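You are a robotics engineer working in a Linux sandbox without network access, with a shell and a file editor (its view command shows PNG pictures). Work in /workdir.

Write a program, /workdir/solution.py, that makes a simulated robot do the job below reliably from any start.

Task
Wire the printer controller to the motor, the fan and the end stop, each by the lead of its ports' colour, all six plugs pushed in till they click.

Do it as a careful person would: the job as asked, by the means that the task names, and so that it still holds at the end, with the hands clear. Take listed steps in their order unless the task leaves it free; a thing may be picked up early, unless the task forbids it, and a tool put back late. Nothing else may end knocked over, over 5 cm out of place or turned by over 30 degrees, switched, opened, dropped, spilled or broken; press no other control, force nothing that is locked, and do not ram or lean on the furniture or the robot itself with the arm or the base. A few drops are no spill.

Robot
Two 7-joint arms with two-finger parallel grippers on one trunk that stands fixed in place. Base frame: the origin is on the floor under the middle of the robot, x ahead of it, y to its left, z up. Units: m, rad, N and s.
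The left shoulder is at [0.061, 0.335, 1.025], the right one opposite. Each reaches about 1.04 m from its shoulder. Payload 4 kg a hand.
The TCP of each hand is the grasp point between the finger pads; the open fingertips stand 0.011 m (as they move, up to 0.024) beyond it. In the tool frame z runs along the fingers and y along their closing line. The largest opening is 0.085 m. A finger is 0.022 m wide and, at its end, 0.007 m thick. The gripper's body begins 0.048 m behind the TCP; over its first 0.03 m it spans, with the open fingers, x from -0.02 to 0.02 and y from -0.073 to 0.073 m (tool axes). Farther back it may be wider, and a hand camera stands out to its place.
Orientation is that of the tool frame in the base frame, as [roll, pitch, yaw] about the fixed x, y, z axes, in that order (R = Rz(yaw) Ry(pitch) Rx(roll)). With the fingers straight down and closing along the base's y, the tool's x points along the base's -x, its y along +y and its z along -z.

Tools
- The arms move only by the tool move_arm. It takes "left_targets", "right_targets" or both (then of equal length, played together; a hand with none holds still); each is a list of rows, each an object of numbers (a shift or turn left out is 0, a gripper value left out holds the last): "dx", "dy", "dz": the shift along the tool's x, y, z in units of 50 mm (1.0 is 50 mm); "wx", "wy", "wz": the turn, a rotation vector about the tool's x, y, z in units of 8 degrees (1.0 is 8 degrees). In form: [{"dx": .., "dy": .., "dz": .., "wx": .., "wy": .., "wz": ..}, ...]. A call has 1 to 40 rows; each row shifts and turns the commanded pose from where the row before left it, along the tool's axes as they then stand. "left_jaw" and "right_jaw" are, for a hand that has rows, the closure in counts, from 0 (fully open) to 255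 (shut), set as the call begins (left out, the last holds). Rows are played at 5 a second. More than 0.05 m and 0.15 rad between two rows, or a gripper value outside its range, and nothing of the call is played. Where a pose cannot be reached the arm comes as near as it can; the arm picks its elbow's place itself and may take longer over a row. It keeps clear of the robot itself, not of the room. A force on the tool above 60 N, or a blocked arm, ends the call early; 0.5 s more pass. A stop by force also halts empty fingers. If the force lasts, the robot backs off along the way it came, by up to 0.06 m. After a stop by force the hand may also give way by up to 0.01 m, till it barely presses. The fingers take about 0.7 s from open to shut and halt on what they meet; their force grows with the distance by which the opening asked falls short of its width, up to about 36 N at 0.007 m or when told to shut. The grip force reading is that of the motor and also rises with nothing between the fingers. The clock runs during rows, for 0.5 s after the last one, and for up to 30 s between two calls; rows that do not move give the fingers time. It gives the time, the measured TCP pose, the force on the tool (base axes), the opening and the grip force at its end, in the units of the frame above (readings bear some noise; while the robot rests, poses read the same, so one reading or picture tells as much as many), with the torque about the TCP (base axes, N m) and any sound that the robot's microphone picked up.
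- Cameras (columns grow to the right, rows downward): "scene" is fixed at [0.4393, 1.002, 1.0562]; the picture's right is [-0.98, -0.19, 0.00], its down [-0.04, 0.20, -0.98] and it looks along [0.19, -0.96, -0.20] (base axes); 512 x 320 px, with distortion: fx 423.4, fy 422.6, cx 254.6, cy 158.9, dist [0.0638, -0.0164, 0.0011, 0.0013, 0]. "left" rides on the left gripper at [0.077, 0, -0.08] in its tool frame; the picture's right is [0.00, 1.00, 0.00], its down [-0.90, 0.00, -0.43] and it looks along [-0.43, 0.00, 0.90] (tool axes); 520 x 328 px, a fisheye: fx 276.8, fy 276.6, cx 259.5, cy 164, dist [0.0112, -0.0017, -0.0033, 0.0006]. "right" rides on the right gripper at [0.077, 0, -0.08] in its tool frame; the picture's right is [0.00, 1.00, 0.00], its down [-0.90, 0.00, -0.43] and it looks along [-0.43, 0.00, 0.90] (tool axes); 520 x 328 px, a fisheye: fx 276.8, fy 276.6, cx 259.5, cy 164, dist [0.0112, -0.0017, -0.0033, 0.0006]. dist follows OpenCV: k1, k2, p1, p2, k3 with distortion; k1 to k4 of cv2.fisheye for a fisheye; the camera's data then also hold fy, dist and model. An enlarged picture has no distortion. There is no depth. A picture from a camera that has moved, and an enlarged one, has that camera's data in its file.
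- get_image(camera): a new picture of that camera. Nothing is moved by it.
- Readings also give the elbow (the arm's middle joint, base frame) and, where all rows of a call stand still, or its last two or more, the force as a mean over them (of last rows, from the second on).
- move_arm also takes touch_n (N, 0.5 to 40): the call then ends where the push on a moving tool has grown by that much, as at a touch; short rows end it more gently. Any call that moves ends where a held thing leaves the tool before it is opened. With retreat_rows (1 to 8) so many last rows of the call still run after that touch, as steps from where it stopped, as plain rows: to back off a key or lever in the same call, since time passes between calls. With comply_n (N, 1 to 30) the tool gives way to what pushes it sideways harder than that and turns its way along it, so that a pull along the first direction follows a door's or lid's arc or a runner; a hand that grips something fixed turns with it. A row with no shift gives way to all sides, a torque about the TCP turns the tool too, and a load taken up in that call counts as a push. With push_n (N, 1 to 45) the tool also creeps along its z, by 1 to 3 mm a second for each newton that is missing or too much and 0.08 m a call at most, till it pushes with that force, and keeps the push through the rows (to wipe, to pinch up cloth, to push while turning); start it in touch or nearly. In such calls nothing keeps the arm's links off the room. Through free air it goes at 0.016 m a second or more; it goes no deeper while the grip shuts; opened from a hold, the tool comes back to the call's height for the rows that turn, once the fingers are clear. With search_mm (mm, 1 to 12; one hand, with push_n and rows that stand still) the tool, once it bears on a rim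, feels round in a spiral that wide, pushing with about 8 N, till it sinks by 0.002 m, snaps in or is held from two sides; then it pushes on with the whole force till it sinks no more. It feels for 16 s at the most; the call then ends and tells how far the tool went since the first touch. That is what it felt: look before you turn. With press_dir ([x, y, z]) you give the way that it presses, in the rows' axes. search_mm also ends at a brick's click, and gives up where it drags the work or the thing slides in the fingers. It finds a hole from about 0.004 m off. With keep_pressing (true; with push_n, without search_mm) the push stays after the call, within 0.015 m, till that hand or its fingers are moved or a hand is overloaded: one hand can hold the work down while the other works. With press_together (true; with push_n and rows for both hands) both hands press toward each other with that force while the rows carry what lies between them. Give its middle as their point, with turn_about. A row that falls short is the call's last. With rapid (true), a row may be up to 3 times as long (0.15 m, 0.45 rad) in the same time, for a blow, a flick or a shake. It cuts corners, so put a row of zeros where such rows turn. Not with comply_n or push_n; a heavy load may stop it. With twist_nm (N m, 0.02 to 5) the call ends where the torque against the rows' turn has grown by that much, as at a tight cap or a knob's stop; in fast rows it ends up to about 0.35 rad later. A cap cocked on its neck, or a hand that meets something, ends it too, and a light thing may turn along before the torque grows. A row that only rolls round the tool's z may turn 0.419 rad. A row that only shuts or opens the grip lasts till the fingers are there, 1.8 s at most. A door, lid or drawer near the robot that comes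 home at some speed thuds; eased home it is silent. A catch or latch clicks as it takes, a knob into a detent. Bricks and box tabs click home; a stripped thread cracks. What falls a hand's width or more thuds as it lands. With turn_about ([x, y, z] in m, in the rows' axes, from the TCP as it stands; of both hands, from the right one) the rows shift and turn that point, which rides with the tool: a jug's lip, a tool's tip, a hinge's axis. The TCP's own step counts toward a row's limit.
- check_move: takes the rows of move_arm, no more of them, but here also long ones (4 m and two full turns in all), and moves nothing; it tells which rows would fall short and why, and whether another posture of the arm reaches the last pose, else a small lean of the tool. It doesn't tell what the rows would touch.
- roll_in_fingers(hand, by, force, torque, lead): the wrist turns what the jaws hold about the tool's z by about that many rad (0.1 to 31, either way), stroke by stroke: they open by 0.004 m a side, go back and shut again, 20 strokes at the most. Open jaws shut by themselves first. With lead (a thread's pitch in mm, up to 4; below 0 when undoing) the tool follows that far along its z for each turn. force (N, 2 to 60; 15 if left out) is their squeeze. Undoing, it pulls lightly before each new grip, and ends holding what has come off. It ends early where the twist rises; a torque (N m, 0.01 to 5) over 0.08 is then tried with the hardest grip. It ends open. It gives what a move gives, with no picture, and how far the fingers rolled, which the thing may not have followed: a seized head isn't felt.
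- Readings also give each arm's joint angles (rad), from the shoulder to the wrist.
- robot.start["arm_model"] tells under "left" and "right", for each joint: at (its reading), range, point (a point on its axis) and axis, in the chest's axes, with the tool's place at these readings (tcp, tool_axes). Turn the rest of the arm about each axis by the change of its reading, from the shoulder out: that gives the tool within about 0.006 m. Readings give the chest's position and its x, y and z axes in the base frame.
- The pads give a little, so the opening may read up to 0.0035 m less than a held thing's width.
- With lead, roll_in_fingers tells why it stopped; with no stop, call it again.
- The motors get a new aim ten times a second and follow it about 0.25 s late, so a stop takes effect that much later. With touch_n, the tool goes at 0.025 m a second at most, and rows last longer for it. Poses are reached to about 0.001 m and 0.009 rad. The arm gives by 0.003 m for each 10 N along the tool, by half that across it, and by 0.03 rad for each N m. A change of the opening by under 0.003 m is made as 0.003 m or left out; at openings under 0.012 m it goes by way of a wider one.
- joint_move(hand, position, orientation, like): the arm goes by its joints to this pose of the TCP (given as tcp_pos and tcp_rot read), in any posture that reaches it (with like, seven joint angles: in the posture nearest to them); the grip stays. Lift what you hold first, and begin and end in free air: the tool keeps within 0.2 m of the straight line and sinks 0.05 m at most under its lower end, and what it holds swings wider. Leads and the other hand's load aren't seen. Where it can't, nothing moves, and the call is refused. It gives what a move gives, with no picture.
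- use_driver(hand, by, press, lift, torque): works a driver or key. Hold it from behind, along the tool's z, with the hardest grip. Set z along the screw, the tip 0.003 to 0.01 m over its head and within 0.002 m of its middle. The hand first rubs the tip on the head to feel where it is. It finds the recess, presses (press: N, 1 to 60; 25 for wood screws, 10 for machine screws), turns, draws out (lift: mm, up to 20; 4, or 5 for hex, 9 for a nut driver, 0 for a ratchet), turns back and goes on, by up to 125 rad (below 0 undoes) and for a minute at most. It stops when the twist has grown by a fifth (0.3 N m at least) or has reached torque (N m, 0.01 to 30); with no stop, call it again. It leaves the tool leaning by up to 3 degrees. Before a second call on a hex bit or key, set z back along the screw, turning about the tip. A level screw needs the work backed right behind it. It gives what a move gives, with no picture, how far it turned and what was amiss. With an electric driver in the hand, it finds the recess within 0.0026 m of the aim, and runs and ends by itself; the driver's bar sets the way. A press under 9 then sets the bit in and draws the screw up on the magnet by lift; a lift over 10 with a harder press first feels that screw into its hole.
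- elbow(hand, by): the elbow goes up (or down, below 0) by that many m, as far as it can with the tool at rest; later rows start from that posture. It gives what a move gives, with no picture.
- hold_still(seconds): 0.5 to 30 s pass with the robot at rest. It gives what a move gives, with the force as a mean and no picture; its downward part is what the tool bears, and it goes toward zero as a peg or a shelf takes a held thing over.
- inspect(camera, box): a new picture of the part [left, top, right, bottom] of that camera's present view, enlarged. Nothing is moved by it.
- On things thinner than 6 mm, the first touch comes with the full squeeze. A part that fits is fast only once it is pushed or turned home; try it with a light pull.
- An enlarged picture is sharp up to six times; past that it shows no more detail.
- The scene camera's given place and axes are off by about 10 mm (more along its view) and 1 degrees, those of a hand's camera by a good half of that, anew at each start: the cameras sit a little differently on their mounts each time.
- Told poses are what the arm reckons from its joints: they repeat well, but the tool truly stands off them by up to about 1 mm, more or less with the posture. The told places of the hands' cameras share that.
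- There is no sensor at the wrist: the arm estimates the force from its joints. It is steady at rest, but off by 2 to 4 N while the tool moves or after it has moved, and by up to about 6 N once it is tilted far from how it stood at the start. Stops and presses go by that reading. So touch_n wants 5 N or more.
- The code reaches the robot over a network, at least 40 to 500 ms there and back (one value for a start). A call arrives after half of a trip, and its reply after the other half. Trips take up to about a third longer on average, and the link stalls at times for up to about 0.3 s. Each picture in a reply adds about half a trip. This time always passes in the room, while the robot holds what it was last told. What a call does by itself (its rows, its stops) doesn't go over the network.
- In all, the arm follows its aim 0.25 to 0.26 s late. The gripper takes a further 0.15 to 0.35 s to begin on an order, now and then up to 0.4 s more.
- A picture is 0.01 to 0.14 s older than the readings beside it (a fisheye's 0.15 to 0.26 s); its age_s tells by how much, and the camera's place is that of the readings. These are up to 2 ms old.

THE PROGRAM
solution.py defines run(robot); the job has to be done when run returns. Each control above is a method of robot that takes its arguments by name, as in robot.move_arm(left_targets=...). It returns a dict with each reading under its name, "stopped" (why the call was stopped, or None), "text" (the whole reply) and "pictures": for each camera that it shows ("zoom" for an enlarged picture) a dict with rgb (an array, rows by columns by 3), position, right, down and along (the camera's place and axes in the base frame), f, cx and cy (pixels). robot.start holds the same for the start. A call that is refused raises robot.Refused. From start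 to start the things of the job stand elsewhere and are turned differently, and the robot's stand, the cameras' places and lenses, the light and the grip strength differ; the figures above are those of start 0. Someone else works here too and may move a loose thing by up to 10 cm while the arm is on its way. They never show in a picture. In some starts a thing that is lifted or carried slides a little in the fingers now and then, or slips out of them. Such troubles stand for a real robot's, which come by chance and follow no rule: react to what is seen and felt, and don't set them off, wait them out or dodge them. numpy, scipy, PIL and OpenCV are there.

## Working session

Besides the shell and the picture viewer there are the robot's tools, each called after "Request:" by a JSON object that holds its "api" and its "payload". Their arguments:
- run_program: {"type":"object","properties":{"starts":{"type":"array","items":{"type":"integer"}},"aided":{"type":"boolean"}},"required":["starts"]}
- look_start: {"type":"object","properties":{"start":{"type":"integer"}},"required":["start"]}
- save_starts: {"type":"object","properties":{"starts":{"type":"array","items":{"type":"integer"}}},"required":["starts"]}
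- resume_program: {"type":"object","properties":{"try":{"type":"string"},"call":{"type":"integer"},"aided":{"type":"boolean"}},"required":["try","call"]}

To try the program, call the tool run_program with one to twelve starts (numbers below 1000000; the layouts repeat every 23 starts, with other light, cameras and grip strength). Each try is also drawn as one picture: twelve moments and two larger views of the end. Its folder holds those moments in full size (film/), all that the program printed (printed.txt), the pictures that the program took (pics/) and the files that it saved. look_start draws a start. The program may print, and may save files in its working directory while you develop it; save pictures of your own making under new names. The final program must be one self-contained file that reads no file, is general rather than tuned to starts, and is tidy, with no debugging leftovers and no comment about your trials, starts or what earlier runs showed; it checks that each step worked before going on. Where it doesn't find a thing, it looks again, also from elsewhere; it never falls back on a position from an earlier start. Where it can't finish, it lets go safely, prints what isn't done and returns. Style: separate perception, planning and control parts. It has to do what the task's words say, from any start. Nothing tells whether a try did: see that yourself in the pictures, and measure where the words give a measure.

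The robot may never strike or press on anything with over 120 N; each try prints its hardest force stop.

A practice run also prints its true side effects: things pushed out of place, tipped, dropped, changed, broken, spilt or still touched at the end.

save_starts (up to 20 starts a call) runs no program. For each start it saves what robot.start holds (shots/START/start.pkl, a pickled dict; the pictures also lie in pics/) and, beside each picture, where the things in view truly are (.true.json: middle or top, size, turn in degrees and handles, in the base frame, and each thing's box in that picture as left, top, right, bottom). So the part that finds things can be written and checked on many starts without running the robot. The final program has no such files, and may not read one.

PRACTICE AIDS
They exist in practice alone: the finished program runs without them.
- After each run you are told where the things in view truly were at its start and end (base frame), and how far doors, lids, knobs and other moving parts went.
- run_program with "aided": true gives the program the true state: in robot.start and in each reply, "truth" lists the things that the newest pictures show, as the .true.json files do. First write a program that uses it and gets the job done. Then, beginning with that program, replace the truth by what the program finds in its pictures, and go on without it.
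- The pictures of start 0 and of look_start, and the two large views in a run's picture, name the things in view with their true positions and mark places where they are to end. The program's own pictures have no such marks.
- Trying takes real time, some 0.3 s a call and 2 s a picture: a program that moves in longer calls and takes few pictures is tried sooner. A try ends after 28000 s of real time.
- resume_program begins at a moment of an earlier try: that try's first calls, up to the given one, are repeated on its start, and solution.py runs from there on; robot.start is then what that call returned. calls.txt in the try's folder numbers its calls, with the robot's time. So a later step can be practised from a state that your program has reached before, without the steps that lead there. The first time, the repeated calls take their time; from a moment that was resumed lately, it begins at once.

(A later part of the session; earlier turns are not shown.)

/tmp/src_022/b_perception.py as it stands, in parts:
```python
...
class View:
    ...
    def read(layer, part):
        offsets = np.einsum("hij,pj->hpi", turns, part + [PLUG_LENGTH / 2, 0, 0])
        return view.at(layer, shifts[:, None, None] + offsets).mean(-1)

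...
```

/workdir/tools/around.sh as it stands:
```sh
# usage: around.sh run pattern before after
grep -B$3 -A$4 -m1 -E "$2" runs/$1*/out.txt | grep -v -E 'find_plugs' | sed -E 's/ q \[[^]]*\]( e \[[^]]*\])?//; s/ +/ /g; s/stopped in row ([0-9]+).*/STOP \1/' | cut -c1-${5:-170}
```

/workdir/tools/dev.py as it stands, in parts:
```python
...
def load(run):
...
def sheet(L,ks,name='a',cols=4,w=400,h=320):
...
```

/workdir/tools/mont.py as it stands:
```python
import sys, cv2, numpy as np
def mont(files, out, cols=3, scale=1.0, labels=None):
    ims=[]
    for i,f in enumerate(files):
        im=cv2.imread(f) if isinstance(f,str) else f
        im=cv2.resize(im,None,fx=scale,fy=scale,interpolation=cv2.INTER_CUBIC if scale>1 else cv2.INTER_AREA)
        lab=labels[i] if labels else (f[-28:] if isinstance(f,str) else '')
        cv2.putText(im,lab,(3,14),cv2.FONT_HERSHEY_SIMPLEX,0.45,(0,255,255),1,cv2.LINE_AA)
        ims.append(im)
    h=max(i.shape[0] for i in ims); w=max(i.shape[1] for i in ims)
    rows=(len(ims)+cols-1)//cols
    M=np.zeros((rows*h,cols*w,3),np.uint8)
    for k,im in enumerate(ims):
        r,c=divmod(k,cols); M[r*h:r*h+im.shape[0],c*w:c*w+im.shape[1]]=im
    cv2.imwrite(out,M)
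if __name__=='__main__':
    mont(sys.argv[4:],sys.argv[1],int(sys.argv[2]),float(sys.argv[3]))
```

```bash
cd /workdir && sed -n '372,394p;418,440p' runs/028_start512/out.txt | grep -v find_plugs | sed -E 's/ q \[[^]]*\]( e \[[^]]*\])?//; s/ +/ /g; s/stopped in row ([0-9]+).*/STOP \1/; s/stops so far: [0-9]//' | cut -c1-190; grep -m1 calibrate runs/028_start512/out.txt | cut -c1-500; python3 - <<'E'
exec(open('/workdir/tools/dev.py').read())
L=load('028_start512'); print(list(L)[-14:])
sheet(L,[k for k in L if 170<k<=220][-12:],cols=4)
E
```

```text
 #178 t377 move 10 {'left_jaw': 0} <[715.7 39.8 893.3] [-175.8 4.2 179.4]> F [-1.9, -1.8, 0.6] o 84.6
 #179 inspect [197, 41, 343, 185]
 = locate_loose() -> Plug(yellow <[721.75 27.88 744.42] [ -0. -0. -37.]> s=0.94) 0.2s
 < look_closely Plug(yellow <[721.75 27.88 744.42] [ -0. -0. -37.]> s=0.94)
 = plug_grip() -> Grip(Style(back 14.0 lean 18 roll 0 gap 5.0 h 1) cost 0.22 stretch 0.615 <[704.94 40.57 766.14] [-180. 18. 143.]>) 0.2s
 > pick( Plug(yellow <[721.75 27.88 744.42] [ -0. -0. -37.]> s=0.94) Grip(Style(back 14.0 lean 18 roll 0 gap 5.0 h 1) cost 0.22 stretch 0.615 <[704.94 40.57 766.14] [-180. 18. 143.]>) )
 > lower_onto( Grip(Style(back 14.0 lean 18 roll 0 gap 5.0 h 1) cost 0.22 stretch 0.615 <[704.94 40.57 766.14] [-180. 18. 143.]>) )
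 #180 t381 move 11 {'left_jaw': 178} <[695.2 48.4 803.8] [-179.8 18.1 143. ]> F [-0.9, 0.0, -0.1] o 25.7
 #181 t384 move 10 {'touch_n': 8} <[700.7 43.8 783.2] [179.8 17.6 142.9]> F [-1.6, -1.2, 0.7] o 25.7
 #182 t385 move 4 {'touch_n': 8} <[702.1 42.7 777.4] [-179.8 18. 143. ]> F [-1.4, -1.3, 0.4] o 25.7
 #183 t387 move 6 {'touch_n': 6} <[704.9 40.8 766.4] [179.8 18.3 142.8]> F [-1.0, 0.1, 0.9] o 25.7
 > close_on( Plug(yellow <[721.75 27.88 744.42] [ -0. -0. -37.]> s=0.94) Grip(Style(back 14.0 lean 18 roll 0 gap 5.0 h 1) cost 0.22 stretch 0.615 <[704.94 40.57 766.14] [-180. 18. 143.]>) )
 #184 t389 move 6 {'left_jaw': 255} <[704.9 40.8 766.5] [179.7 18.3 142.8]> F [-0.9, 0.2, 1.3] o 15.6
 > look_in_hand( [3, 1, 0.0200, 0.0200, 0.0200, 0.0200] )
 #185 inspect [217, 181, 305, 269]
 < look_in_hand Plug(yellow <[-13.33 -0.87 27.68] [180. -18.3 180. ]> s=0.67)
 > lift( )
 #186 t393 move 5 {'touch_n': 9} <[685.2 55.3 808.4] [179.8 18.3 142.8]> F [0.5, -1.1, 0.0] o 15.6
 > holds_well( end stop/yellow )
 < holds_well True
 > holds_well( end stop/yellow )
 < holds_well True
 > check_hold( end stop/yellow )
 > look_in_hand( [3, 1, 3, 0.3000, 8, 0.3000] )
 #201 inspect [215, 182, 303, 270]
 < look_in_hand Plug(yellow <[-12.99 -1.13 26.86] [-180. -18.7 -180. ]> s=0.71)
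 > push_home( end stop/yellow feel=True)
 #202 t428 move 5 {'touch_n': 12} <[698.5 68.2 794.5] [180. 18.4 179.2]> F [-1.8, -1.4, -0.9] o 15.6 
 #203 t429 move 5 {'touch_n': 8} <[705.2 67.5 795.1] [-180. 18.4 179.7]> F [-2.2, -1.0, -0.1] o 15.6 
 #204 t431 move 4 {'touch_n': 8} <[710.9 68.5 795.3] [-180. 18.4 179.7]> F [-0.6, -1.5, -0.3] o 15.6 
 #205 t432 move 4 {'touch_n': 8} <[714.9 67.9 794.8] [-180. 18.4 179.2]> F [-0.3, -1.7, 0.5] o 15.6 
 #206 t440 move 8 {'push_n': 29, 'press_dir': [-0.95, 0.01, 0.32], 'search_mm': 4} <[728.7 65.3 798. ] [179.6 8.8 179.8]> F [-0.9, -1.1, -2.4] o 15.6 the left tool went since the first touch
 > press_on( end stop/yellow )
 #207 t442 move 8 {'push_n': 29, 'press_dir': [-0.99, -0.01, 0.15]} <[729.7 65.1 798. ] [179.4 7. 179.9]> F [-27.7, 3.7, 4.5] o 15.6 
 #208 t444 move 8 {'push_n': 36, 'press_dir': [-0.99, -0.01, 0.12]} <[731. 65.1 798. ] [179.2 4.7 179.9]> F [-28.1, 3.4, 6.3] o 15.6 
 #209 t446 move 8 {'push_n': 44, 'press_dir': [-1.0, -0.01, 0.08]} <[733.4 64.8 798.1] [178.1 0.2 179.6]> F [-4.7, -0.2, 2.8] o 15.6 heard: snap  STOP 8
 #210 t449 move 8 {'push_n': 4, 'press_dir': [-1.0, -0.0, 0.0]} <[733.4 64.8 798.1] [178.1 0.2 179.6]> F [-4.2, -0.2, 2.1] o 15.6 
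 < press_on True
 < push_home True
 > let_go( )
 > release( 0.0256 )
 #211 t451 move 6 {'left_jaw': 178} <[733.4 64.8 798. ] [178.1 0.3 179.6]> F [-0.1, -0.6, -0.3] o 25.4 
 #212 t453 move 6 <[733.4 63.6 837. ] [178.2 0.5 179.6]> F [-1.1, -1.2, -0.9] o 25.4 
 > check_ports( [controller/blue, controller/red, controller/yellow, motor/blue, fan/red, end stop/yellow] )
 #213 t456 move 14 {'left_jaw': 0} <[750.6 279.5 893.1] [-180. 0.8 179.6]> F [-0.9, 0.1, -0.3] o 85.0 
     = calibrate() -> [<[ 1.31 -0.33  7.27] [ 0.2 -1.2  0.4]>, Row controller<[747.59 281.28 772.53] [ 0.   0.  -0.5]> motor<[746.8  441.05 772.84] [ 0.   0.  -0.4]> fan<[747.73 141.39 772.65] [ 0.   0.  -0.5]> end stop<[746.87  66.57 773.27] [ 0.   0.  -0.5]>, [0.09 0.07 0.12 0.05 0.18 0.11 0.19 0.19 0.19 0.36 0.25 0.19 0.13 0.28 0.21 0.1  0.29 0.08]] 0.7s
[153, 159, 162, 173, 175, 177, 179, 185, 188, 201, 214, 216, 218, 220]
```

View /workdir/view/a.png

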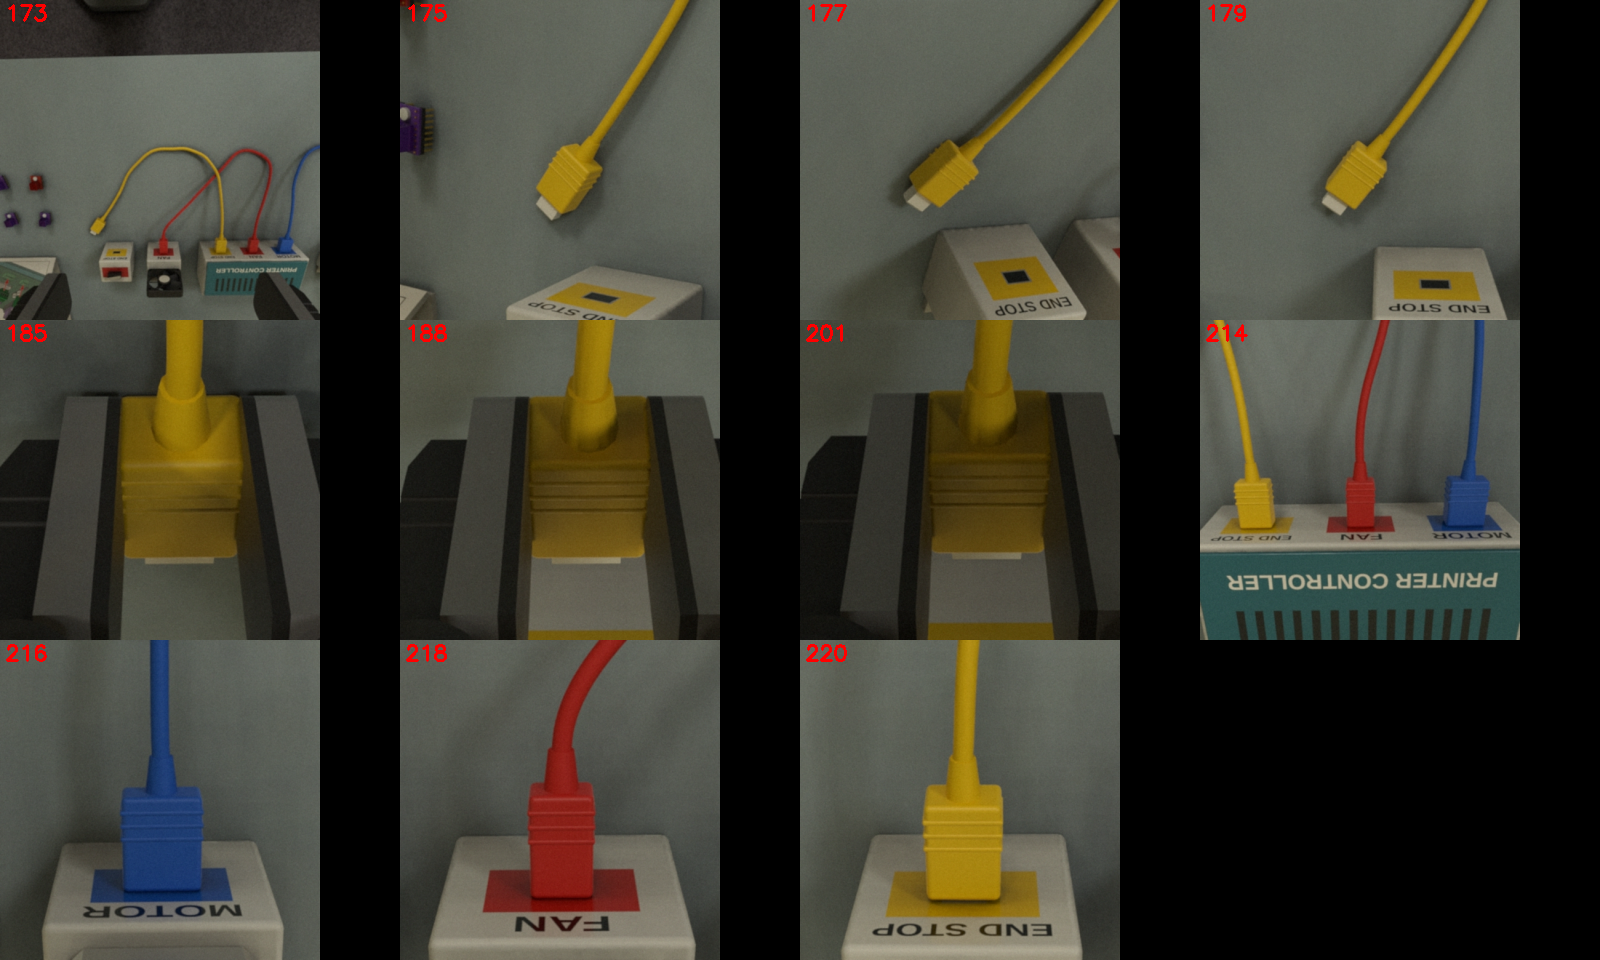

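```bash
cd /workdir && cat > tools/presses.py <<'E'
import re,glob,sys
import numpy as np
from scipy.spatial.transform import Rotation as Rot
def g(l):
    m=re.search(r'<\[([^\]]*)\] \[([^\]]*)\]> F \[([^\]]*)\]',l); return list(map(float,m[1].split())),list(map(float,m[2].split())),list(map(float,m[3].split(',')))
for d in sorted(sum([glob.glob(f'runs/{r}*') for r in sys.argv[2:]],[])):
    L=[l.strip() for l in open(d+'/out.txt') if re.search(r'#\d+ t|[<>] press_on',l)]
    for i,l in enumerate(L):
        if l.startswith('> press_on'):
            j=i+1
            while not L[j].startswith('< press_on'): j+=1
            ms=[x for x in L[:i] if x.startswith('#')]
            seq=[ms[-1]]+L[i+1:j]+[L[j+1]]; ea=g(ms[-2])[1]; ax=1 if abs(abs(ea[2])-90)<30 else 0
            R0=Rot.from_euler('xyz',ea,degrees=True)
            yl=[np.degrees((R0.inv()*Rot.from_euler('xyz',g(x)[1],degrees=True)).magnitude()) for x in seq]
            if max(yl)>float(sys.argv[1]) or len(seq)>5 or abs(g(seq[-1])[2][ax])>6:
                print(d[5:8],d[14:],seq[1].split()[0],l[12:-2][:12].ljust(12),'R' if abs(abs(ea[0])-180)>10 else ' ',' | '.join(f"{g(x)[0][ax]%100:.1f} {g(x)[2][ax]:.0f}N {y:.0f}d"+(' snap' if 'snap' in x else '')+(' pop' if 'pop' in x else '')+(' blk' if 'blocked' in x else '') for x,y in zip(seq,yl)))
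E
python3 tools/presses.py 2.8 028; python3 tools/presses.py 4 020 022
```

```text
028 316 #118 end stop/yel R 24.1 -15N 2d | 25.1 -27N 3d | 34.2 1N 4d snap blk | 34.3 -4N 4d | 34.2 -0N 4d
028 401 #85 end stop/yel R 22.9 -15N 1d | 23.6 -29N 3d | 32.9 -2N 4d snap blk | 32.9 -4N 4d | 33.2 -4N 4d
028 512 #194 end stop/yel   19.2 -4N 1d | 19.6 -29N 2d | 20.8 -28N 4d | 22.6 -3N 9d blk | 22.7 -4N 9d | 97.8 0N 9d
028 512 #207 end stop/yel   28.7 -1N 10d | 29.7 -28N 11d | 31.0 -28N 14d | 33.4 -5N 18d snap blk | 33.4 -4N 18d | 33.4 -0N 18d
028 517 #85 controller/b   28.0 -1N 1d snap | 29.2 -29N 3d | 28.6 -2N 2d | 29.4 1N 2d
028 522 #105 end stop/yel R 21.5 -17N 1d | 22.5 -28N 3d | 30.2 -3N 3d snap blk | 30.1 -4N 3d | 32.2 -0N 3d
028 536 #58 motor/blue     21.6 -2N 1d | 21.9 -30N 2d | 23.1 -36N 3d | 25.4 -40N 4d | 24.3 -4N 0d | 99.9 1N 0d
028 536 #71 motor/blue     33.6 -1N 9d | 34.7 -28N 11d | 36.2 -35N 10d snap | 36.1 -4N 9d | 36.0 -0N 9d
028 536 #219 end stop/yel   26.7 -2N 1d snap | 27.7 -29N 3d | 27.2 -2N 1d | 27.6 0N 1d
020 230 #180 end stop/yel   22.0 -2N 1d | 22.5 -28N 2d | 30.4 -29N 4d snap | 33.8 -27N 4d
020 258 #69 end stop/yel R 23.6 -11N 2d | 30.3 -27N 3d snap | 33.4 -26N 4d
020 258 #150 fan/red      R 22.9 -12N 1d | 28.4 -28N 3d snap | 31.8 -23N 3d
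020 27 #203 end stop/yel   26.7 -3N 1d | 27.6 -28N 2d | 36.8 -26N 5d snap | 36.8 -28N 5d
020 289 #101 end stop/yel R 25.0 -13N 2d | 25.3 -29N 3d | 26.1 -4N 5d blk | 0.8 0N 4d
020 289 #353 fan/red      R 23.8 -15N 2d | 24.3 -29N 3d | 33.1 -3N 4d snap blk | 33.3 -3N 4d
020 289 #420 end stop/yel R 28.1 1N 0d | 29.6 -27N 3d | 33.8 -3N 4d blk | 33.6 -4N 4d
020 316 #70 controller/y R 27.9 -18N 2d | 28.6 -29N 4d | 37.2 -2N 5d blk | 12.9 -1N 5d
020 316 #110 controller/y   22.8 -18N 2d | 23.2 -28N 3d | 34.1 -38N 4d snap | 34.5 -33N 4d
020 316 #128 end stop/yel R 22.8 -14N 1d | 23.5 -29N 3d | 33.3 -1N 5d snap blk | 33.1 -1N 5d
020 41 #81 end stop/yel R 22.4 -14N 2d | 28.7 -28N 3d snap | 33.6 -24N 3d
020 41 #125 fan/red      R 24.4 -12N 1d | 29.8 -28N 3d snap | 33.4 -23N 3d
020 42 #158 end stop/yel R 25.2 -12N 2d | 30.4 -29N 3d snap | 34.7 -24N 3d
020 45 #177 fan/red      R 72.6 -17N 2d | 73.1 -28N 4d | 77.5 -2N 7d blk | 52.9 1N 7d
020 45 #232 fan/red      R 74.2 -13N 1d | 80.0 -28N 3d snap | 83.3 -24N 3d
020 49 #69 end stop/yel R 23.0 -18N 1d | 23.7 -28N 2d | 33.6 -3N 5d snap blk | 33.4 -2N 5d
020 49 #249 end stop/yel R 28.0 -1N 0d | 29.7 -27N 3d | 34.2 -2N 5d blk | 34.0 -3N 5d
022 289 #187 fan/red      R 23.0 -17N 2d | 23.8 -28N 3d | 34.0 -3N 5d blk | 9.2 2N 5d
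022 289 #244 fan/red      R 27.4 -12N 1d snap | 28.4 -28N 3d | 33.3 -22N 3d
022 289 #375 fan/red      R 27.8 -1N 0d | 29.2 -28N 3d | 34.7 -2N 7d blk | 34.0 -4N 7d
022 289 #392 end stop/yel R 27.4 0N 0d | 28.4 -27N 3d | 34.1 -3N 4d blk | 34.0 -4N 4d
022 316 #99 end stop/yel R 24.5 -15N 1d | 25.3 -28N 3d | 34.3 -1N 5d snap blk | 34.3 -2N 5d
022 316 #255 controller/y   17.5 -21N 1d | 19.7 -26N 2d | 29.4 -38N 4d snap | 29.8 -2N 4d blk
022 323 #71 end stop/yel R 24.6 -13N 1d | 29.5 -28N 3d snap | 35.0 -22N 3d
022 353 #81 end stop/yel R 73.0 -13N 1d | 73.7 0N 3d blk | 82.0 -2N 7d snap blk | 82.5 -2N 7d
022 377 #54 controller/y   24.1 -19N 2d | 30.6 -29N 3d snap | 36.8 -22N 2d
022 377 #71 end stop/yel R 27.4 -11N 1d snap | 28.2 -29N 2d | 33.8 -23N 3d
022 377 #115 fan/red      R 23.7 -12N 1d | 28.4 -29N 3d snap | 33.9 -22N 3d
022 42 #81 end stop/yel R 28.9 -10N 1d snap | 29.5 -28N 2d | 34.9 -22N 2d
022 430 #101 end stop/yel R 28.0 -10N 1d snap | 28.4 -28N 3d | 32.9 -24N 3d
022 430 #145 fan/red      R 24.0 -12N 2d | 28.8 -29N 3d snap | 32.3 -27N 3d
022 430 #199 controller/b   21.5 0N 2d | 27.5 -28N 4d snap | 28.1 2N 4d
022 45 #82 end stop/yel R 73.4 -14N 1d | 80.2 -28N 2d snap | 83.7 -27N 3d
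022 45 #126 fan/red      R 74.3 -16N 1d | 80.0 -27N 3d snap | 83.3 -25N 3d
022 458 #115 end stop/yel R 28.2 -11N 1d snap | 29.0 -28N 3d | 33.4 -23N 3d
022 458 #245 fan/red      R 25.4 -14N 1d | 29.7 -28N 2d snap | 32.7 -27N 2d
```

```bash
cd /workdir && wc -l src/*.py && cat src/a_head.py && cat src/d_control.py
```

```text
  197 src/a_head.py
  535 src/b_perception.py
  418 src/c_planning.py
  582 src/d_control.py
 1732 total
"""Wires a printer controller to its motor, its fan and its end stop.

The left hand does the work. Its camera finds the row of boxes, calibrates
itself on the coloured port patches and locates each plug, first on the bench
and again between the fingers. Each plug is pushed in until it is heard to
click. A port that is too far off for an upright hand gets its plug by way of
the controller's port of the same colour, which holds the plug while the hand
takes it again at a slant.

Frames: a plug's origin is the middle of its body's front face, with x along
the nose and z up. A port's frame is that of a plug seated in it.
"""
import itertools
import re
from contextlib import suppress
from dataclasses import dataclass
from functools import cached_property, lru_cache

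import cv2
import numpy as np
from scipy.ndimage import gaussian_filter1d, map_coordinates
from scipy.optimize import least_squares
from scipy.spatial.transform import Rotation

MM = 0.001
DEG = np.pi / 180
UP = np.array([0.0, 0.0, 1.0])

# The leads.
COLOURS = ("blue", "red", "yellow")
PLUG_WIDTH = {"blue": 18.2 * MM, "red": 13 * MM, "yellow": 15.6 * MM}
PLUG_LENGTH, PLUG_HEIGHT, PLUG_ROUNDING = 22 * MM, 11 * MM, 0.65 * MM
RIM_GLOSS = 0.15 * MM  # the colour ends this far inside a body's outline
NOSE_LENGTH, NOSE_INSET = 6.35 * MM, 3 * MM
BOOT_RADIUS, CABLE_WIDTH = 3.3 * MM, 4 * MM
SLACK_SPAN = 0.28  # over this distance a lead still has its slack

# The boxes. A block is (from, to) along the x, y and z of a box's middle port.
DEVICE = {"blue": "motor", "red": "fan", "yellow": "end stop"}
PATCH_SIZE = (32.1 * MM, 22.1 * MM)
PORT_PITCH, PORT_HEIGHT = 50 * MM, 33.9 * MM
BLOCKS = {
    "controller": [((0, -78, -35), (70, 78, 28))],
    "motor": [((0, -27, -35), (52, 27, 27)), ((3, -22, 27), (49, 22, 68)), ((17, -9, 68), (35, 9, 90))],
    "fan": [((0, -27, -35), (46, 27, 27)), ((12, -27, 27), (32, 27, 80))],
    "end stop": [((0, -25, -35), (46, 25, 29)), ((8, -17, 29), (36, 17, 48))],
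}
TYPICAL_BENCH = 0.74  # only to aim the first look; the height is then measured
BACK_ROOM = 0.2  # a wall may stand behind the boxes: the arm goes no farther than this behind their fronts

# The left arm.
SHOULDER = np.array([0.06, 0.33, 1.025])
WRIST_BEHIND_TCP, TIPS_BEYOND_TCP = 0.3095, 24 * MM
UPPER_ARM, FOREARM = 0.421, 0.314
SWIVEL = 68 * DEG  # of the elbow, from straight up toward the robot's middle
MOST_BEND, MOST_TWIST = 1.92, 2.8  # of the wrist
LEAST_REACH, EASY_REACH, FULL_REACH = 0.33, 0.715, 0.728  # from the shoulder to the wrist
FULL_OPENING, FINGER_WIDTH, FINGER_THICKNESS = 85.2 * MM, 22 * MM, 7.5 * MM


# ---------------------------------------------------------------- geometry

class Pose:
    """A position p with axes R."""

    def __init__(self, p=(0, 0, 0), R=None):
        self.p = np.array(p, float)
        self.R = np.eye(3) if R is None else np.array(R, float)

    @classmethod
    def from_vector(cls, vector):
        return cls(vector[:3], turn(vector[3:6]))

    def vector(self):
        return np.r_[self.p, Rotation.from_matrix(self.R).as_rotvec()]

    def __matmul__(self, other):
        return Pose(self(other.p), self.R @ other.R)

    def __call__(self, points):
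        return np.asarray(points) @ self.R.T + self.p

    def inverse(self):
        return Pose(-self.p @ self.R, self.R.T)

    def moved(self, shift):
        return Pose(self.p + shift, self.R)

    @property
    def heading(self):
        return np.arctan2(self.R[1, 0], self.R[0, 0])


def turn(rotation_vector):
    return Rotation.from_rotvec(rotation_vector).as_matrix()


def level(point, heading):
    return Pose(point, turn(heading * UP))


def unit(vectors):
    return vectors / np.maximum(np.linalg.norm(vectors, axis=-1, keepdims=True), 1e-12)


def wrapped(angle, middle=0.0):
    return (angle - middle + np.pi) % (2 * np.pi) - np.pi + middle


def grid(*axes):
    """All combinations of the values along each axis, one to a row."""
    return np.stack(np.meshgrid(*axes, indexing="ij"), -1).reshape(-1, len(axes)).astype(float)


def corners(low, high):
    return grid(*zip(low, high))


def body_box(colour):
    half = PLUG_WIDTH[colour] / 2
    return np.array([-PLUG_LENGTH, -half, -PLUG_HEIGHT / 2]), np.array([0, half, PLUG_HEIGHT / 2])


def nose_box(colour):
    high = np.array([NOSE_LENGTH, PLUG_WIDTH[colour] / 2 - NOSE_INSET, PLUG_HEIGHT / 2 - NOSE_INSET])
    return high * [0, -1, -1], high


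def tail_box(length):
    return (np.array([-PLUG_LENGTH - length, -BOOT_RADIUS, -BOOT_RADIUS]),
            np.array([-PLUG_LENGTH, BOOT_RADIUS, BOOT_RADIUS]))


@dataclass(eq=False)
class Port:
    box: str
    colour: str
    pose: Pose
    filled: bool = False

    def __post_init__(self):
        self.plug_at = self.pose.p  # where the plug that belongs here was last seen or left

    def __str__(self):
        return f"the {self.box}'s {self.colour} port"


@dataclass(eq=False)
class Plug:
    colour: str
    pose: Pose
    score: float = 0.0
    views: tuple = ()  # the pictures in which it was found
    port: Port = None  # where it belongs

    @property
    def middle(self):
        return self.pose([-PLUG_LENGTH / 2, 0, 0])


class Row:
    """The four boxes with their six ports, from the pose of each box's middle port."""

    def __init__(self, boxes):
        self.boxes = boxes
        self.ports = [Port("controller", colour, boxes["controller"] @ Pose([0, (1 - k) * PORT_PITCH, 0]))
                      for k, colour in enumerate(COLOURS)]
        self.ports += [Port(DEVICE[colour], colour, boxes[DEVICE[colour]]) for colour in COLOURS]
        self.bench = np.mean([pose.p[2] for pose in boxes.values()]) - PORT_HEIGHT
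        self.heading = boxes["controller"].heading
        ends = [port.pose.p for port in self.ports[3:] if port.colour != "red"]
        self.frame = level([*np.mean(ends, 0)[:2], self.bench], self.heading)

    def ports_of(self, colour):
        """The controller's port and the device's port of a colour."""
        return [port for port in self.ports if port.colour == colour]

    def opposite(self, port):
        """The port at the other end of a port's lead."""
        return next(other for other in self.ports_of(port.colour) if other is not port)

    def blocks(self, without=None):
        """The boxes and the seated plugs, each as a pose with a low and a high corner."""
        blocks = [(pose, np.array(low) * MM, np.array(high) * MM)
                  for box, pose in self.boxes.items() for low, high in BLOCKS[box]]
        return blocks + [(port.pose, *box) for port in self.ports if port.filled and port is not without
                         for box in (body_box(port.colour), tail_box(25 * MM))]

    def clearance(self, points, without=None):
        """The least distance from any of the points to a block."""
        gaps = []
        for pose, low, high in self.blocks(without):
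            local = pose.inverse()(points)
            gaps.append(np.linalg.norm(local - np.clip(local, low, high), axis=-1).min())
        return min(gaps)


# ----------------------------------------------------------------- control

MOST_STEPS, MOST_OBSTRUCTIONS = 26, 3
PRESS_FORCES, RESTING_FORCE = (29, 36, 44), 4
HOME = Pose([0.42, 0.15, 1.1], hand_axes())
AHEAD = Pose([0.41, 0.3, 1.1], hand_axes())  # with the hand here, the upper arm can stand almost upright
AHEAD_JOINTS = (1.3, 0.3, 1.5, 1.6, -0.3, 1.5, -2.8)  # the elbow on the robot's side, the shoulder in mid range


class Setback(Exception):
    """A step did not work out."""


def tcp(reading, hand):
    return Pose(reading[f"{hand}_tcp_pos"], Rotation.from_euler("xyz", reading[f"{hand}_tcp_rot"]).as_matrix())


def rows_along(start, waypoints, step):
    """The rows of move_arm that lead from start through the waypoints."""
    rows = []
    for waypoint in waypoints:
        for pose in between(start, waypoint, step):
            change = (start.inverse() @ pose).vector() / np.repeat([50 * MM, 8 * DEG], 3)
            rows.append(dict(zip(("dx", "dy", "dz", "wx", "wy", "wz"), change.tolist())))
            start = pose
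    return rows


class Arm:
    """The left arm with its gripper and its camera."""

    def __init__(self, robot):
        self.robot = robot
        self.reading = robot.start
        self.lens = View(robot.start["pictures"]["left"])
        self.told_camera = self.pose.inverse() @ self.lens.told
        self.mount = Pose()
        self.sounds = []

    @property
    def pose(self):
        return tcp(self.reading, "left")

    @property
    def camera(self):
        return self.told_camera @ self.mount

    @property
    def opening(self):
        return self.reading["left_opening"]

    @property
    def twist(self):
        return self.reading["left_joint angles"][6]

    @property
    def clicked(self):
        """Whether the last plug that was heard went in rather than out."""
        return re.findall("snap|pop", " ".join(self.sounds))[-1:] == ["snap"]

    def play(self, rows, **options):
        """Plays rows; False if they were cut short."""
        for first in range(0, len(rows), 40):
            self.reading = self.robot.move_arm(left_targets=rows[first:first + 40], **options)
            self.sounds += re.findall(r"heard: (.*)", self.reading["text"])
            if self.reading["stopped"]:
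                return False
        return True

    def move(self, *waypoints, step=30 * MM, **options):
        return self.play(rows_along(self.pose, waypoints, step) + [{}] * 2, **options)

    def creep(self, target, direction, distances, **options):
        """Closes in on target along direction in stages, each of which takes out the last one's error."""
        return all(self.move(target.moved(-distance * MM * direction), step=3 * MM, **options)
                   for distance in distances)

    def press(self, direction, force, **options):
        self.play([{}] * 8, push_n=force, press_dir=(direction @ self.pose.R).tolist(), **options)

    def grip(self, opening):
        counts = int(np.clip(255 * (1 - opening / FULL_OPENING), 0, 255))
        self.play([{}] * 6, left_jaw=counts)

    def look(self, points=None):
        """A picture, enlarged around the points if any are given."""
        if points is None:
            return View(self.robot.get_image(camera="left")["pictures"]["left"], self.mount)
        pixels = np.clip(self.lens.project(points, self.pose @ self.camera), 0, self.lens.size)
        half = np.maximum(np.ptp(pixels, axis=0) / 2, 44)
        middle = np.clip((pixels.min(0) + pixels.max(0)) / 2, half, self.lens.size - half)
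        box = [int(value) for value in (*(middle - half), *(middle + half))]
        return View(self.robot.inspect(camera="left", box=box)["pictures"]["zoom"], self.mount)

    def tuck_elbow(self):
        shift = elbow_shift(self.pose, np.array(self.reading["left_elbow"]))
        if abs(shift) > 0.03:
            self.reading = self.robot.elbow(hand="left", by=float(shift))

    def make_ready(self):
        """Moves the right hand out of the way and gives the left arm's joints room to turn both ways."""
        right = tcp(self.reading, "right")
        rest = Pose([0.32, -0.36, 1.1], right.R)
        self.reading = self.robot.move_arm(right_targets=rows_along(right, [rest], 30 * MM))
        self.move(AHEAD)
        self.reading = self.robot.elbow(hand="left", by=0.3)
        with suppress(self.robot.Refused):
            self.change_posture(AHEAD_JOINTS)
        self.move(HOME)
        if abs(self.twist) > np.pi / 2:
            self.flip_wrist()

    def change_posture(self, joints):
        self.reading = self.robot.joint_move(hand="left", position=self.reading["left_tcp_pos"],
                                             orientation=self.reading["left_tcp_rot"], like=list(joints))

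    def make_wrist_room(self, goal):
        """Changes the wrist's posture, high above the bench, if its last joint would come to its end before goal."""
        twist = self.twist + wrist_turn([self.pose, *between(self.pose, goal, 50 * MM)])
        if abs(twist) > MOST_TWIST:
            high = self.pose.moved(max(HOME.p[2] - 0.1 - self.pose.p[2], 0) * UP)
            self.move(within_reach(high, high.p), Pose(HOME.p, hand_axes(self.pose.heading + np.pi)))
            self.move(Pose(HOME.p, turn((self.twist - np.sign(twist) * np.pi / 2) * UP) @ self.pose.R))
            self.flip_wrist()

    def flip_wrist(self):
        """Changes to the wrist's other posture, with the hand almost in line with the forearm so that it swings little."""
        hand = self.pose
        wrist = withdrawn(hand, WRIST_BEHIND_TCP).p
        forearm = unit(wrist - self.reading["left_elbow"])
        bend = np.arccos(hand.R[:, 2] @ forearm)
        self.move(Pose(wrist, turn(unit(np.cross(hand.R[:, 2], forearm)) * (bend - 0.3))) @ hand.moved(-wrist))
        joints = np.array(self.reading["left_joint angles"]) * [1, 1, 1, 1, 1, -1, 1] + [0, 0, 0, 0, np.pi, 0, np.pi]
        self.change_posture(wrapped(joints).tolist())
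        self.move(hand)


class Job:
    """The steps of the work. Each checks its outcome and raises Setback if that is not as meant."""

    def __init__(self, robot):
        self.arm = Arm(robot)
        self.row = None
        self.views = []  # of the bench, from the last survey
        self.load = None  # the plug between the fingers, in the hand's frame
        self.taken = None  # that plug where it was taken up
        self.hanging = {}  # by port, plugs that stick in it but are not home
        self.reseated = []  # ports whose plugs have been pressed a second time
        self.misses = []  # the hand's poses at grips that failed
        self.unclear = []  # where a close look could not make a plug out
        self.spots = []  # where plugs have been laid down
        self.port = None  # where the plug in work belongs
        self.obstructions = 0  # how often the arm has met something on its way
        self.attempts = dict.fromkeys(COLOURS, 0)
        self.tugs = dict.fromkeys(COLOURS, 0)

    def travel(self, goal, opening=None, careful=False):
        """Goes to goal over the things on the bench. A careful hand stops if its lead snags."""
        if self.load is None:
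            self.arm.make_wrist_room(goal)
        waypoints = route(self.row, self.arm.pose, goal, max(opening or 0, self.arm.opening))
        options = {"touch_n": 10} if careful else {}
        if opening is not None:
            options["left_jaw"] = int(255 * (1 - opening / FULL_OPENING))
        if not self.arm.move(*waypoints, **options):
            self.obstructions += not careful
            raise Setback("the hand was stopped on its way")

    def look_with(self, hand, points):
        self.travel(hand, FULL_OPENING)
        view = self.arm.look(points)
        self.arm.tuck_elbow()
        return view

    def look_from(self, target, heading, slant, distance, points):
< truncated lines 379-464 >
...views[::-1], self.row, plug) if views else None
        if found is None:
            self.unclear.append(plug.pose)
            raise Setback(f"the {plug.colour} plug was not found on a close look")
        return found

    # Handling.

    def lower_onto(self, grip):
        """Brings the open fingers down to a grip on the bench, by feel."""
        arm, down = self.arm, grip.hand.R[:, 2]
        self.travel(withdrawn(grip.hand, APPROACH), grip.opening)
        if arm.creep(grip.hand, down, (18, 12), touch_n=8):
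            arm.creep(grip.hand, down, (0,) if grip.style.height else (2, -3), touch_n=6)
        if (grip.hand.p - arm.pose.p) @ down > 3 * MM:
            self.misses.append(grip.hand)
            raise Setback("the fingers came down on something")

    def close_on(self, plug, grip):
        """Shuts the fingers on a plug that lies between them, and notes how they hold it."""
        arm = self.arm
        arm.grip(0)
        if not PLUG_HEIGHT - 2 * MM < arm.opening < grip.width + 1.5 * MM:
            self.misses.append(grip.hand)
            raise Setback(f"the fingers did not close on the {plug.colour} plug alone")
        self.load = Plug(plug.colour, arm.pose.inverse() @ plug.pose)
        if abs(self.load.pose.R[1, 1]) > 0.7:
            self.load.pose = squared(self.load.pose)

    def pick(self, plug, grip):
        """Takes a plug from the bench and lifts it."""
        self.lower_onto(grip)
        self.close_on(plug, grip)
        self.taken = plug
        if not grip.style.roll and abs(plug.pose.R[2, 2] - 1) < 1e-4:
            seen = self.look_in_hand((3, 1, 0.02, 0.02, 0.02, 0.02))
            self.load = seen if seen.score > 0.4 else self.load
        self.lift()

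    def regrip(self):
        """Rests the plug on the bench between the barely opened fingers, and takes it again squarely."""
        arm, colour = self.arm, self.load.colour
        plug = Plug(colour, self.bring_down(to_stay=False))
        self.release(PLUG_WIDTH[colour] + 2 * REGRIP_STYLE.gap)
        seen = locate_released(arm.look(plug.pose(corners([-0.04, -0.015, -0.006], [0.025, 0.015, 0.006]))), plug)
        if seen is None:
            raise Setback(f"the {colour} plug did not stay between the fingers")
        plug.pose = level([*seen.pose.p[:2], plug.pose.p[2]], seen.pose.heading)
        grip = place_grip(REGRIP_STYLE, plug.pose, PLUG_WIDTH[colour], PLUG_HEIGHT, self.row.bench)
        arm.move(*slide_to(arm.pose, grip.hand, plug.pose.R[:, 0]), step=2 * MM, touch_n=7)
        self.close_on(plug, grip)
        self.load = self.look_in_hand((4, 1, 0.5, 0.3, 2, 0.3))
        if self.load.score < 0.4:
            self.load = None
            raise Setback(f"the {colour} plug moved as the fingers shut")
        self.lift()

    def holds_well(self, port):
        square = -1.5 * MM < self.arm.opening - PLUG_WIDTH[port.colour] < 0.45 * MM
        return square and is_good_hold(self.row, port, self.load.pose, 4 * MM)

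    def look_in_hand(self, leeway):
        hand, load = self.arm.pose, self.load
        view = self.arm.look((hand @ load.pose)(corners([-28 * MM, -13 * MM, -9 * MM], [12 * MM, 13 * MM, 9 * MM])))
        return locate_in_hand(view, hand, self.arm.opening, load.colour, load.pose, leeway)

    def lift(self):
        """Draws the plug back a little, from under anything that lies on it, and raises it."""
        hand = self.arm.pose
        back = hand.moved(-12 * MM * (hand @ self.load.pose).R[:, 0] + 4 * MM * UP)
        if not self.arm.move(back, withdrawn(back, APPROACH), touch_n=9):
            self.misses.append(hand)
            raise Setback(f"the {self.load.colour} lead did not come up freely")

    def release(self, opening):
        if self.load:
            self.port.plug_at = (self.arm.pose @ self.load.pose).p
        self.load = None
        self.arm.grip(opening)

    def let_go(self):
        """Opens the fingers a little and draws them out from among the leads."""
        arm = self.arm
        self.release(arm.opening + 10 * MM)
        if arm.pose.p[2] < self.row.bench + 0.08:
            arm.move(withdrawn(arm.pose, APPROACH), step=10 * MM)

    def lower_load(self):
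        """Lowers the plug till it or a finger touches."""
        arm = self.arm
        lowest = min(arm.pose(fingertips(arm.opening))[:, 2].min(), (arm.pose @ self.load.pose).p[2] - PLUG_HEIGHT / 2)
        arm.move(arm.pose.moved((self.row.bench + 1 * MM - lowest) * UP), step=3 * MM, touch_n=7)

    def bring_down(self, to_stay):
        """Takes the plug to a free spot on the bench, which is returned, and still holds it.

        The lead's other end follows somewhat, so the spot is chosen anew from above it.
        A plug that is taken backward goes past the spot first, which takes the spring out of its cable.
        """
        arm, row, held = self.arm, self.row, self.load.pose
        surroundings = [Surroundings(self.views, row, self.taken)]
        spot = free_spot(row, self.port, self.taken.pose, surroundings, self.spots, held, to_stay)
        self.travel(resting_hand(spot, held).moved(45 * MM * UP), careful=True)
        plug = Plug(self.load.colour, arm.pose @ held)
        surroundings.append(Surroundings([arm.look()], row, plug))
        spot = free_spot(row, self.port, spot, surroundings, self.spots, held, to_stay)
        self.spots.append(spot)
        over = resting_hand(spot, held).moved(20 * MM * UP)
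        backward = np.clip((self.taken.pose.p - spot.p) @ spot.R[:, 0], 0, 30 * MM)
        past = over.moved(-backward * spot.R[:, 0])
        if not arm.move(past.moved(25 * MM * UP), past, over, step=10 * MM, touch_n=10):
            raise Setback(f"the {plug.colour} plug did not get to a free spot")
        self.lower_load()
        return spot

    def check_hold(self, port):
        """Looks at the plug in the hand anew, in case it has slid or rolled."""
        colour, held = self.load.colour, self.load.pose
        if self.arm.opening < PLUG_WIDTH[colour] - 1.5 * MM:
            raise Setback(f"the {colour} plug slipped in the fingers")
        askew = self.arm.opening > PLUG_WIDTH[colour] + 0.35 * MM
        seen = self.look_in_hand((3, 1, 3, 8 if askew else 0.3, 8, 0.3))
        if seen.score < 0.45:
            raise Setback(f"the {colour} plug was not seen well between the fingers")
        self.load.pose = updated_hold(held, seen.pose, self.arm.camera.p)
        if not is_good_hold(self.row, port, self.load.pose, 8 * MM):
            raise Setback(f"the {colour} plug slid too far in the fingers")

    def press_on(self, port, forces=PRESS_FORCES):
        """Presses the plug to the bottom of the port, harder till it clicks, and eases off. True if it has clicked."""
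        arm, axis = self.arm, port.pose.R[:, 0]
        for force in forces:
            arm.press(axis, force)
            if arm.clicked:
                break
        arm.press(axis, RESTING_FORCE)
        return arm.clicked

    def push_home(self, port, feel):
        """One push into the port, straight or feeling round for the slot. True if the plug clicked."""
        arm, axis = self.arm, port.pose.R[:, 0]
        seated = port.pose @ self.load.pose.inverse()
        arm.move(seated.moved(-26 * MM * axis), step=10 * MM, touch_n=12)
        arm.creep(seated, axis, (20, 15, 10.5), touch_n=8)
        arm.sounds.clear()
        if feel:
            arm.press(axis, PRESS_FORCES[0], search_mm=4)
        else:
            arm.move(seated.moved(11 * MM * axis), step=1.2 * MM, touch_n=21)
        at_the_slot = arm.clicked or (seated.p - arm.pose.p) @ axis < NOSE_LENGTH + 1.5 * MM
        return at_the_slot and self.press_on(port)

    def insert(self, port):
        """Seats the plug that the hand holds, and lets go of it."""
        arm = self.arm
        for attempt in range(3):
            waiting = port.pose @ Pose([-55 * MM, 0, 0])
            hand = within_reach(waiting @ self.load.pose.inverse(), waiting.p)
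            if attempt:
                arm.move(hand, step=5 * MM, touch_n=12)
            else:
                self.travel(hand, careful=True)
            self.check_hold(port)
            if self.push_home(port, feel=attempt == 1):
                port.filled = True
                return self.let_go()
            self.draw_out(port)
        raise Setback(f"the plug did not click into {port}")

    def draw_out(self, port):
        """Pulls the plug straight back. The second move makes up for what the arm had given under a push."""
        out = self.arm.pose.moved(-26 * MM * port.pose.R[:, 0])
        if not all(self.arm.move(out, step=1.5 * MM, touch_n=40) for _ in range(2)):
            self.load = None
            raise Setback(f"the plug did not come out of {port}")
        port.filled = False

    def take_hold(self, port, pose, roll):
        """Shuts the fingers on the plug that sticks in a port at pose."""
        arm, hand = self.arm, grip_in_port(pose, roll)
        width = PLUG_WIDTH[port.colour] * np.cos(roll) + PLUG_HEIGHT * abs(np.sin(roll))
        self.travel(withdrawn(hand, APPROACH), width + 8 * MM)
        if not arm.creep(hand, hand.R[:, 2], (22, 8, 0), touch_n=10):
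            raise Setback(f"the fingers met something on their way to {port}")
        arm.grip(0)
        if abs(arm.opening - width) > 2 * MM:
            raise Setback(f"the fingers got no hold on the plug in {port}")
        self.taken, self.load = Plug(port.colour, pose), Plug(port.colour, arm.pose.inverse() @ pose)

    def transfer(self, source, target):
        """Takes the plug out of one port, with the hand rolled as the other calls for, and seats it there."""
        self.take_hold(source, source.pose, roll_for(target))
        self.draw_out(source)
        self.insert(target)

    def reseat(self, port, plug):
        """Presses on a plug that is not quite home. If it has not clicked even then, it is put in anew."""
        clicked_before = port.filled and port not in self.reseated
        self.take_hold(port, plug.pose, roll_for(port))
        self.reseated.append(port)
        self.arm.sounds.clear()
        if self.press_on(port, PRESS_FORCES[:1] if clicked_before else PRESS_FORCES) or clicked_before:
            port.filled = True
            return self.let_go()
        self.draw_out(port)
        self.insert(port)

    def tug(self, plug):
        """Moves a plug that can't be gripped toward a free spot by its cable."""
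        arm = self.arm
        self.tugs[plug.colour] += 1
        view = arm.look(plug.pose(corners([-0.17, -0.1, 0], [0, 0.1, 0])))
        grips = [cable_grip(self.row, plug, seen, self.misses) for seen in (view, *self.views)]
        grip = next((grip for grip in grips if grip), None)
        if grip is None:
            raise Setback(f"there is no way to take hold of the {plug.colour} lead")
        spot = free_spot(self.row, self.port, plug.pose, [Surroundings(self.views, self.row, plug)], self.spots)
        self.lower_onto(grip)
        arm.grip(0)
        self.misses.append(grip.hand)
        if arm.opening < CABLE_WIDTH / 2:
            raise Setback(f"the fingers missed the {plug.colour} cable")
        shift = tug_shift(self.row, plug, arm.pose([0, 0, TIPS_BEYOND_TCP]), spot)
        raised = arm.pose.moved(4 * MM * UP)
        arm.move(raised, raised.moved(shift), touch_n=7)
        self.port.plug_at = plug.middle + arm.pose.p - raised.p
        self.let_go()

    def recover(self):
        """Frees the hand. A plug is laid down at a free spot if the hand gets there, a cable where it is."""
        try:
            if self.load and self.arm.opening > PLUG_HEIGHT - 2 * MM:
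                self.bring_down(to_stay=True)
            elif self.load and self.arm.opening > CABLE_WIDTH / 4:
                self.lower_load()
        except Setback:
            self.lower_load()
        self.let_go()

    # The whole.

    def step(self):
        """Brings one plug nearer to its port."""
        row = self.row
        if self.hanging:
            self.port, plug = self.hanging.popitem()
            return self.reseat(self.port, plug)
        for colour in COLOURS:
            controller, device = row.ports_of(colour)
            if controller.filled and not device.filled and roll_for(device) and self.attempts[colour] < 12:
                self.port = device
                return self.transfer(controller, device)
        plugs = self.survey()
        if not plugs:
            raise Setback("no loose plug was found")
        plug = next_plug(row, plugs, self.misses, self.attempts)
        plugs.remove(plug)
        self.port, port = plug.port, first_stop(row, plug.port)
        if count_near(plug.pose, self.unclear, 20 * MM) > 1:
            return self.tug(plug)
        plug = self.look_closely(plug)
        limit = EASY_GRIP if self.tugs[plug.colour] < 2 else HARD_GRIP
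        grip = plug_grip(row, plug, port, Surroundings(plug.views, row, plug, plugs), self.misses, limit)
        if grip is None:
            return self.tug(plug)
        self.pick(plug, grip)
        for _ in range(2):
            if not self.holds_well(port):
                self.regrip()
        self.insert(port)

    def undone(self):
        return [port for port in self.row.ports if not port.filled or port in self.hanging]

    def work(self):
        self.arm.make_ready()
        self.find_boxes()
        self.wire()

    def wire(self):
        ports, unsure = self.row.ports, []
        self.port = ports[0]
        for _ in range(MOST_STEPS):
            try:
                self.check_ports(unsure)
                if not self.undone():
                    return
                unsure = []
                self.step()
                if all(port.filled for port in ports):
                    unsure = ports
            except (Setback, self.arm.robot.Refused) as setback:
                print(f"Setback: {setback}.")
                self.recover()
                unsure = unsure or self.row.ports_of(self.port.colour)
            self.attempts[self.port.colour] += 1
            if self.obstructions >= MOST_OBSTRUCTIONS:
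                raise Setback("something is in the arm's way")

    def finish(self):
        """Empties the hand and takes it clear of the work."""
        if self.row:
            if self.load:
                self.recover()
            self.travel(viewing_pose(self.arm.camera, self.row.frame([-0.1, 0, 0]), self.row.heading, 30 * DEG, 0.4),
                        FULL_OPENING)

    def report(self):
        if self.row is None:
            return "Not done: no lead is wired."
        undone = ", ".join(map(str, self.undone()))
        return f"Not done: {undone}." if undone else "Done: all six plugs clicked and are seen to be home."


def run(robot):
    job = Job(robot)
    for part in (job.work, job.finish):
        try:
            part()
        except (Setback, robot.Refused) as trouble:
            print(f"Stopped: {trouble}.")
    print(job.report())
```

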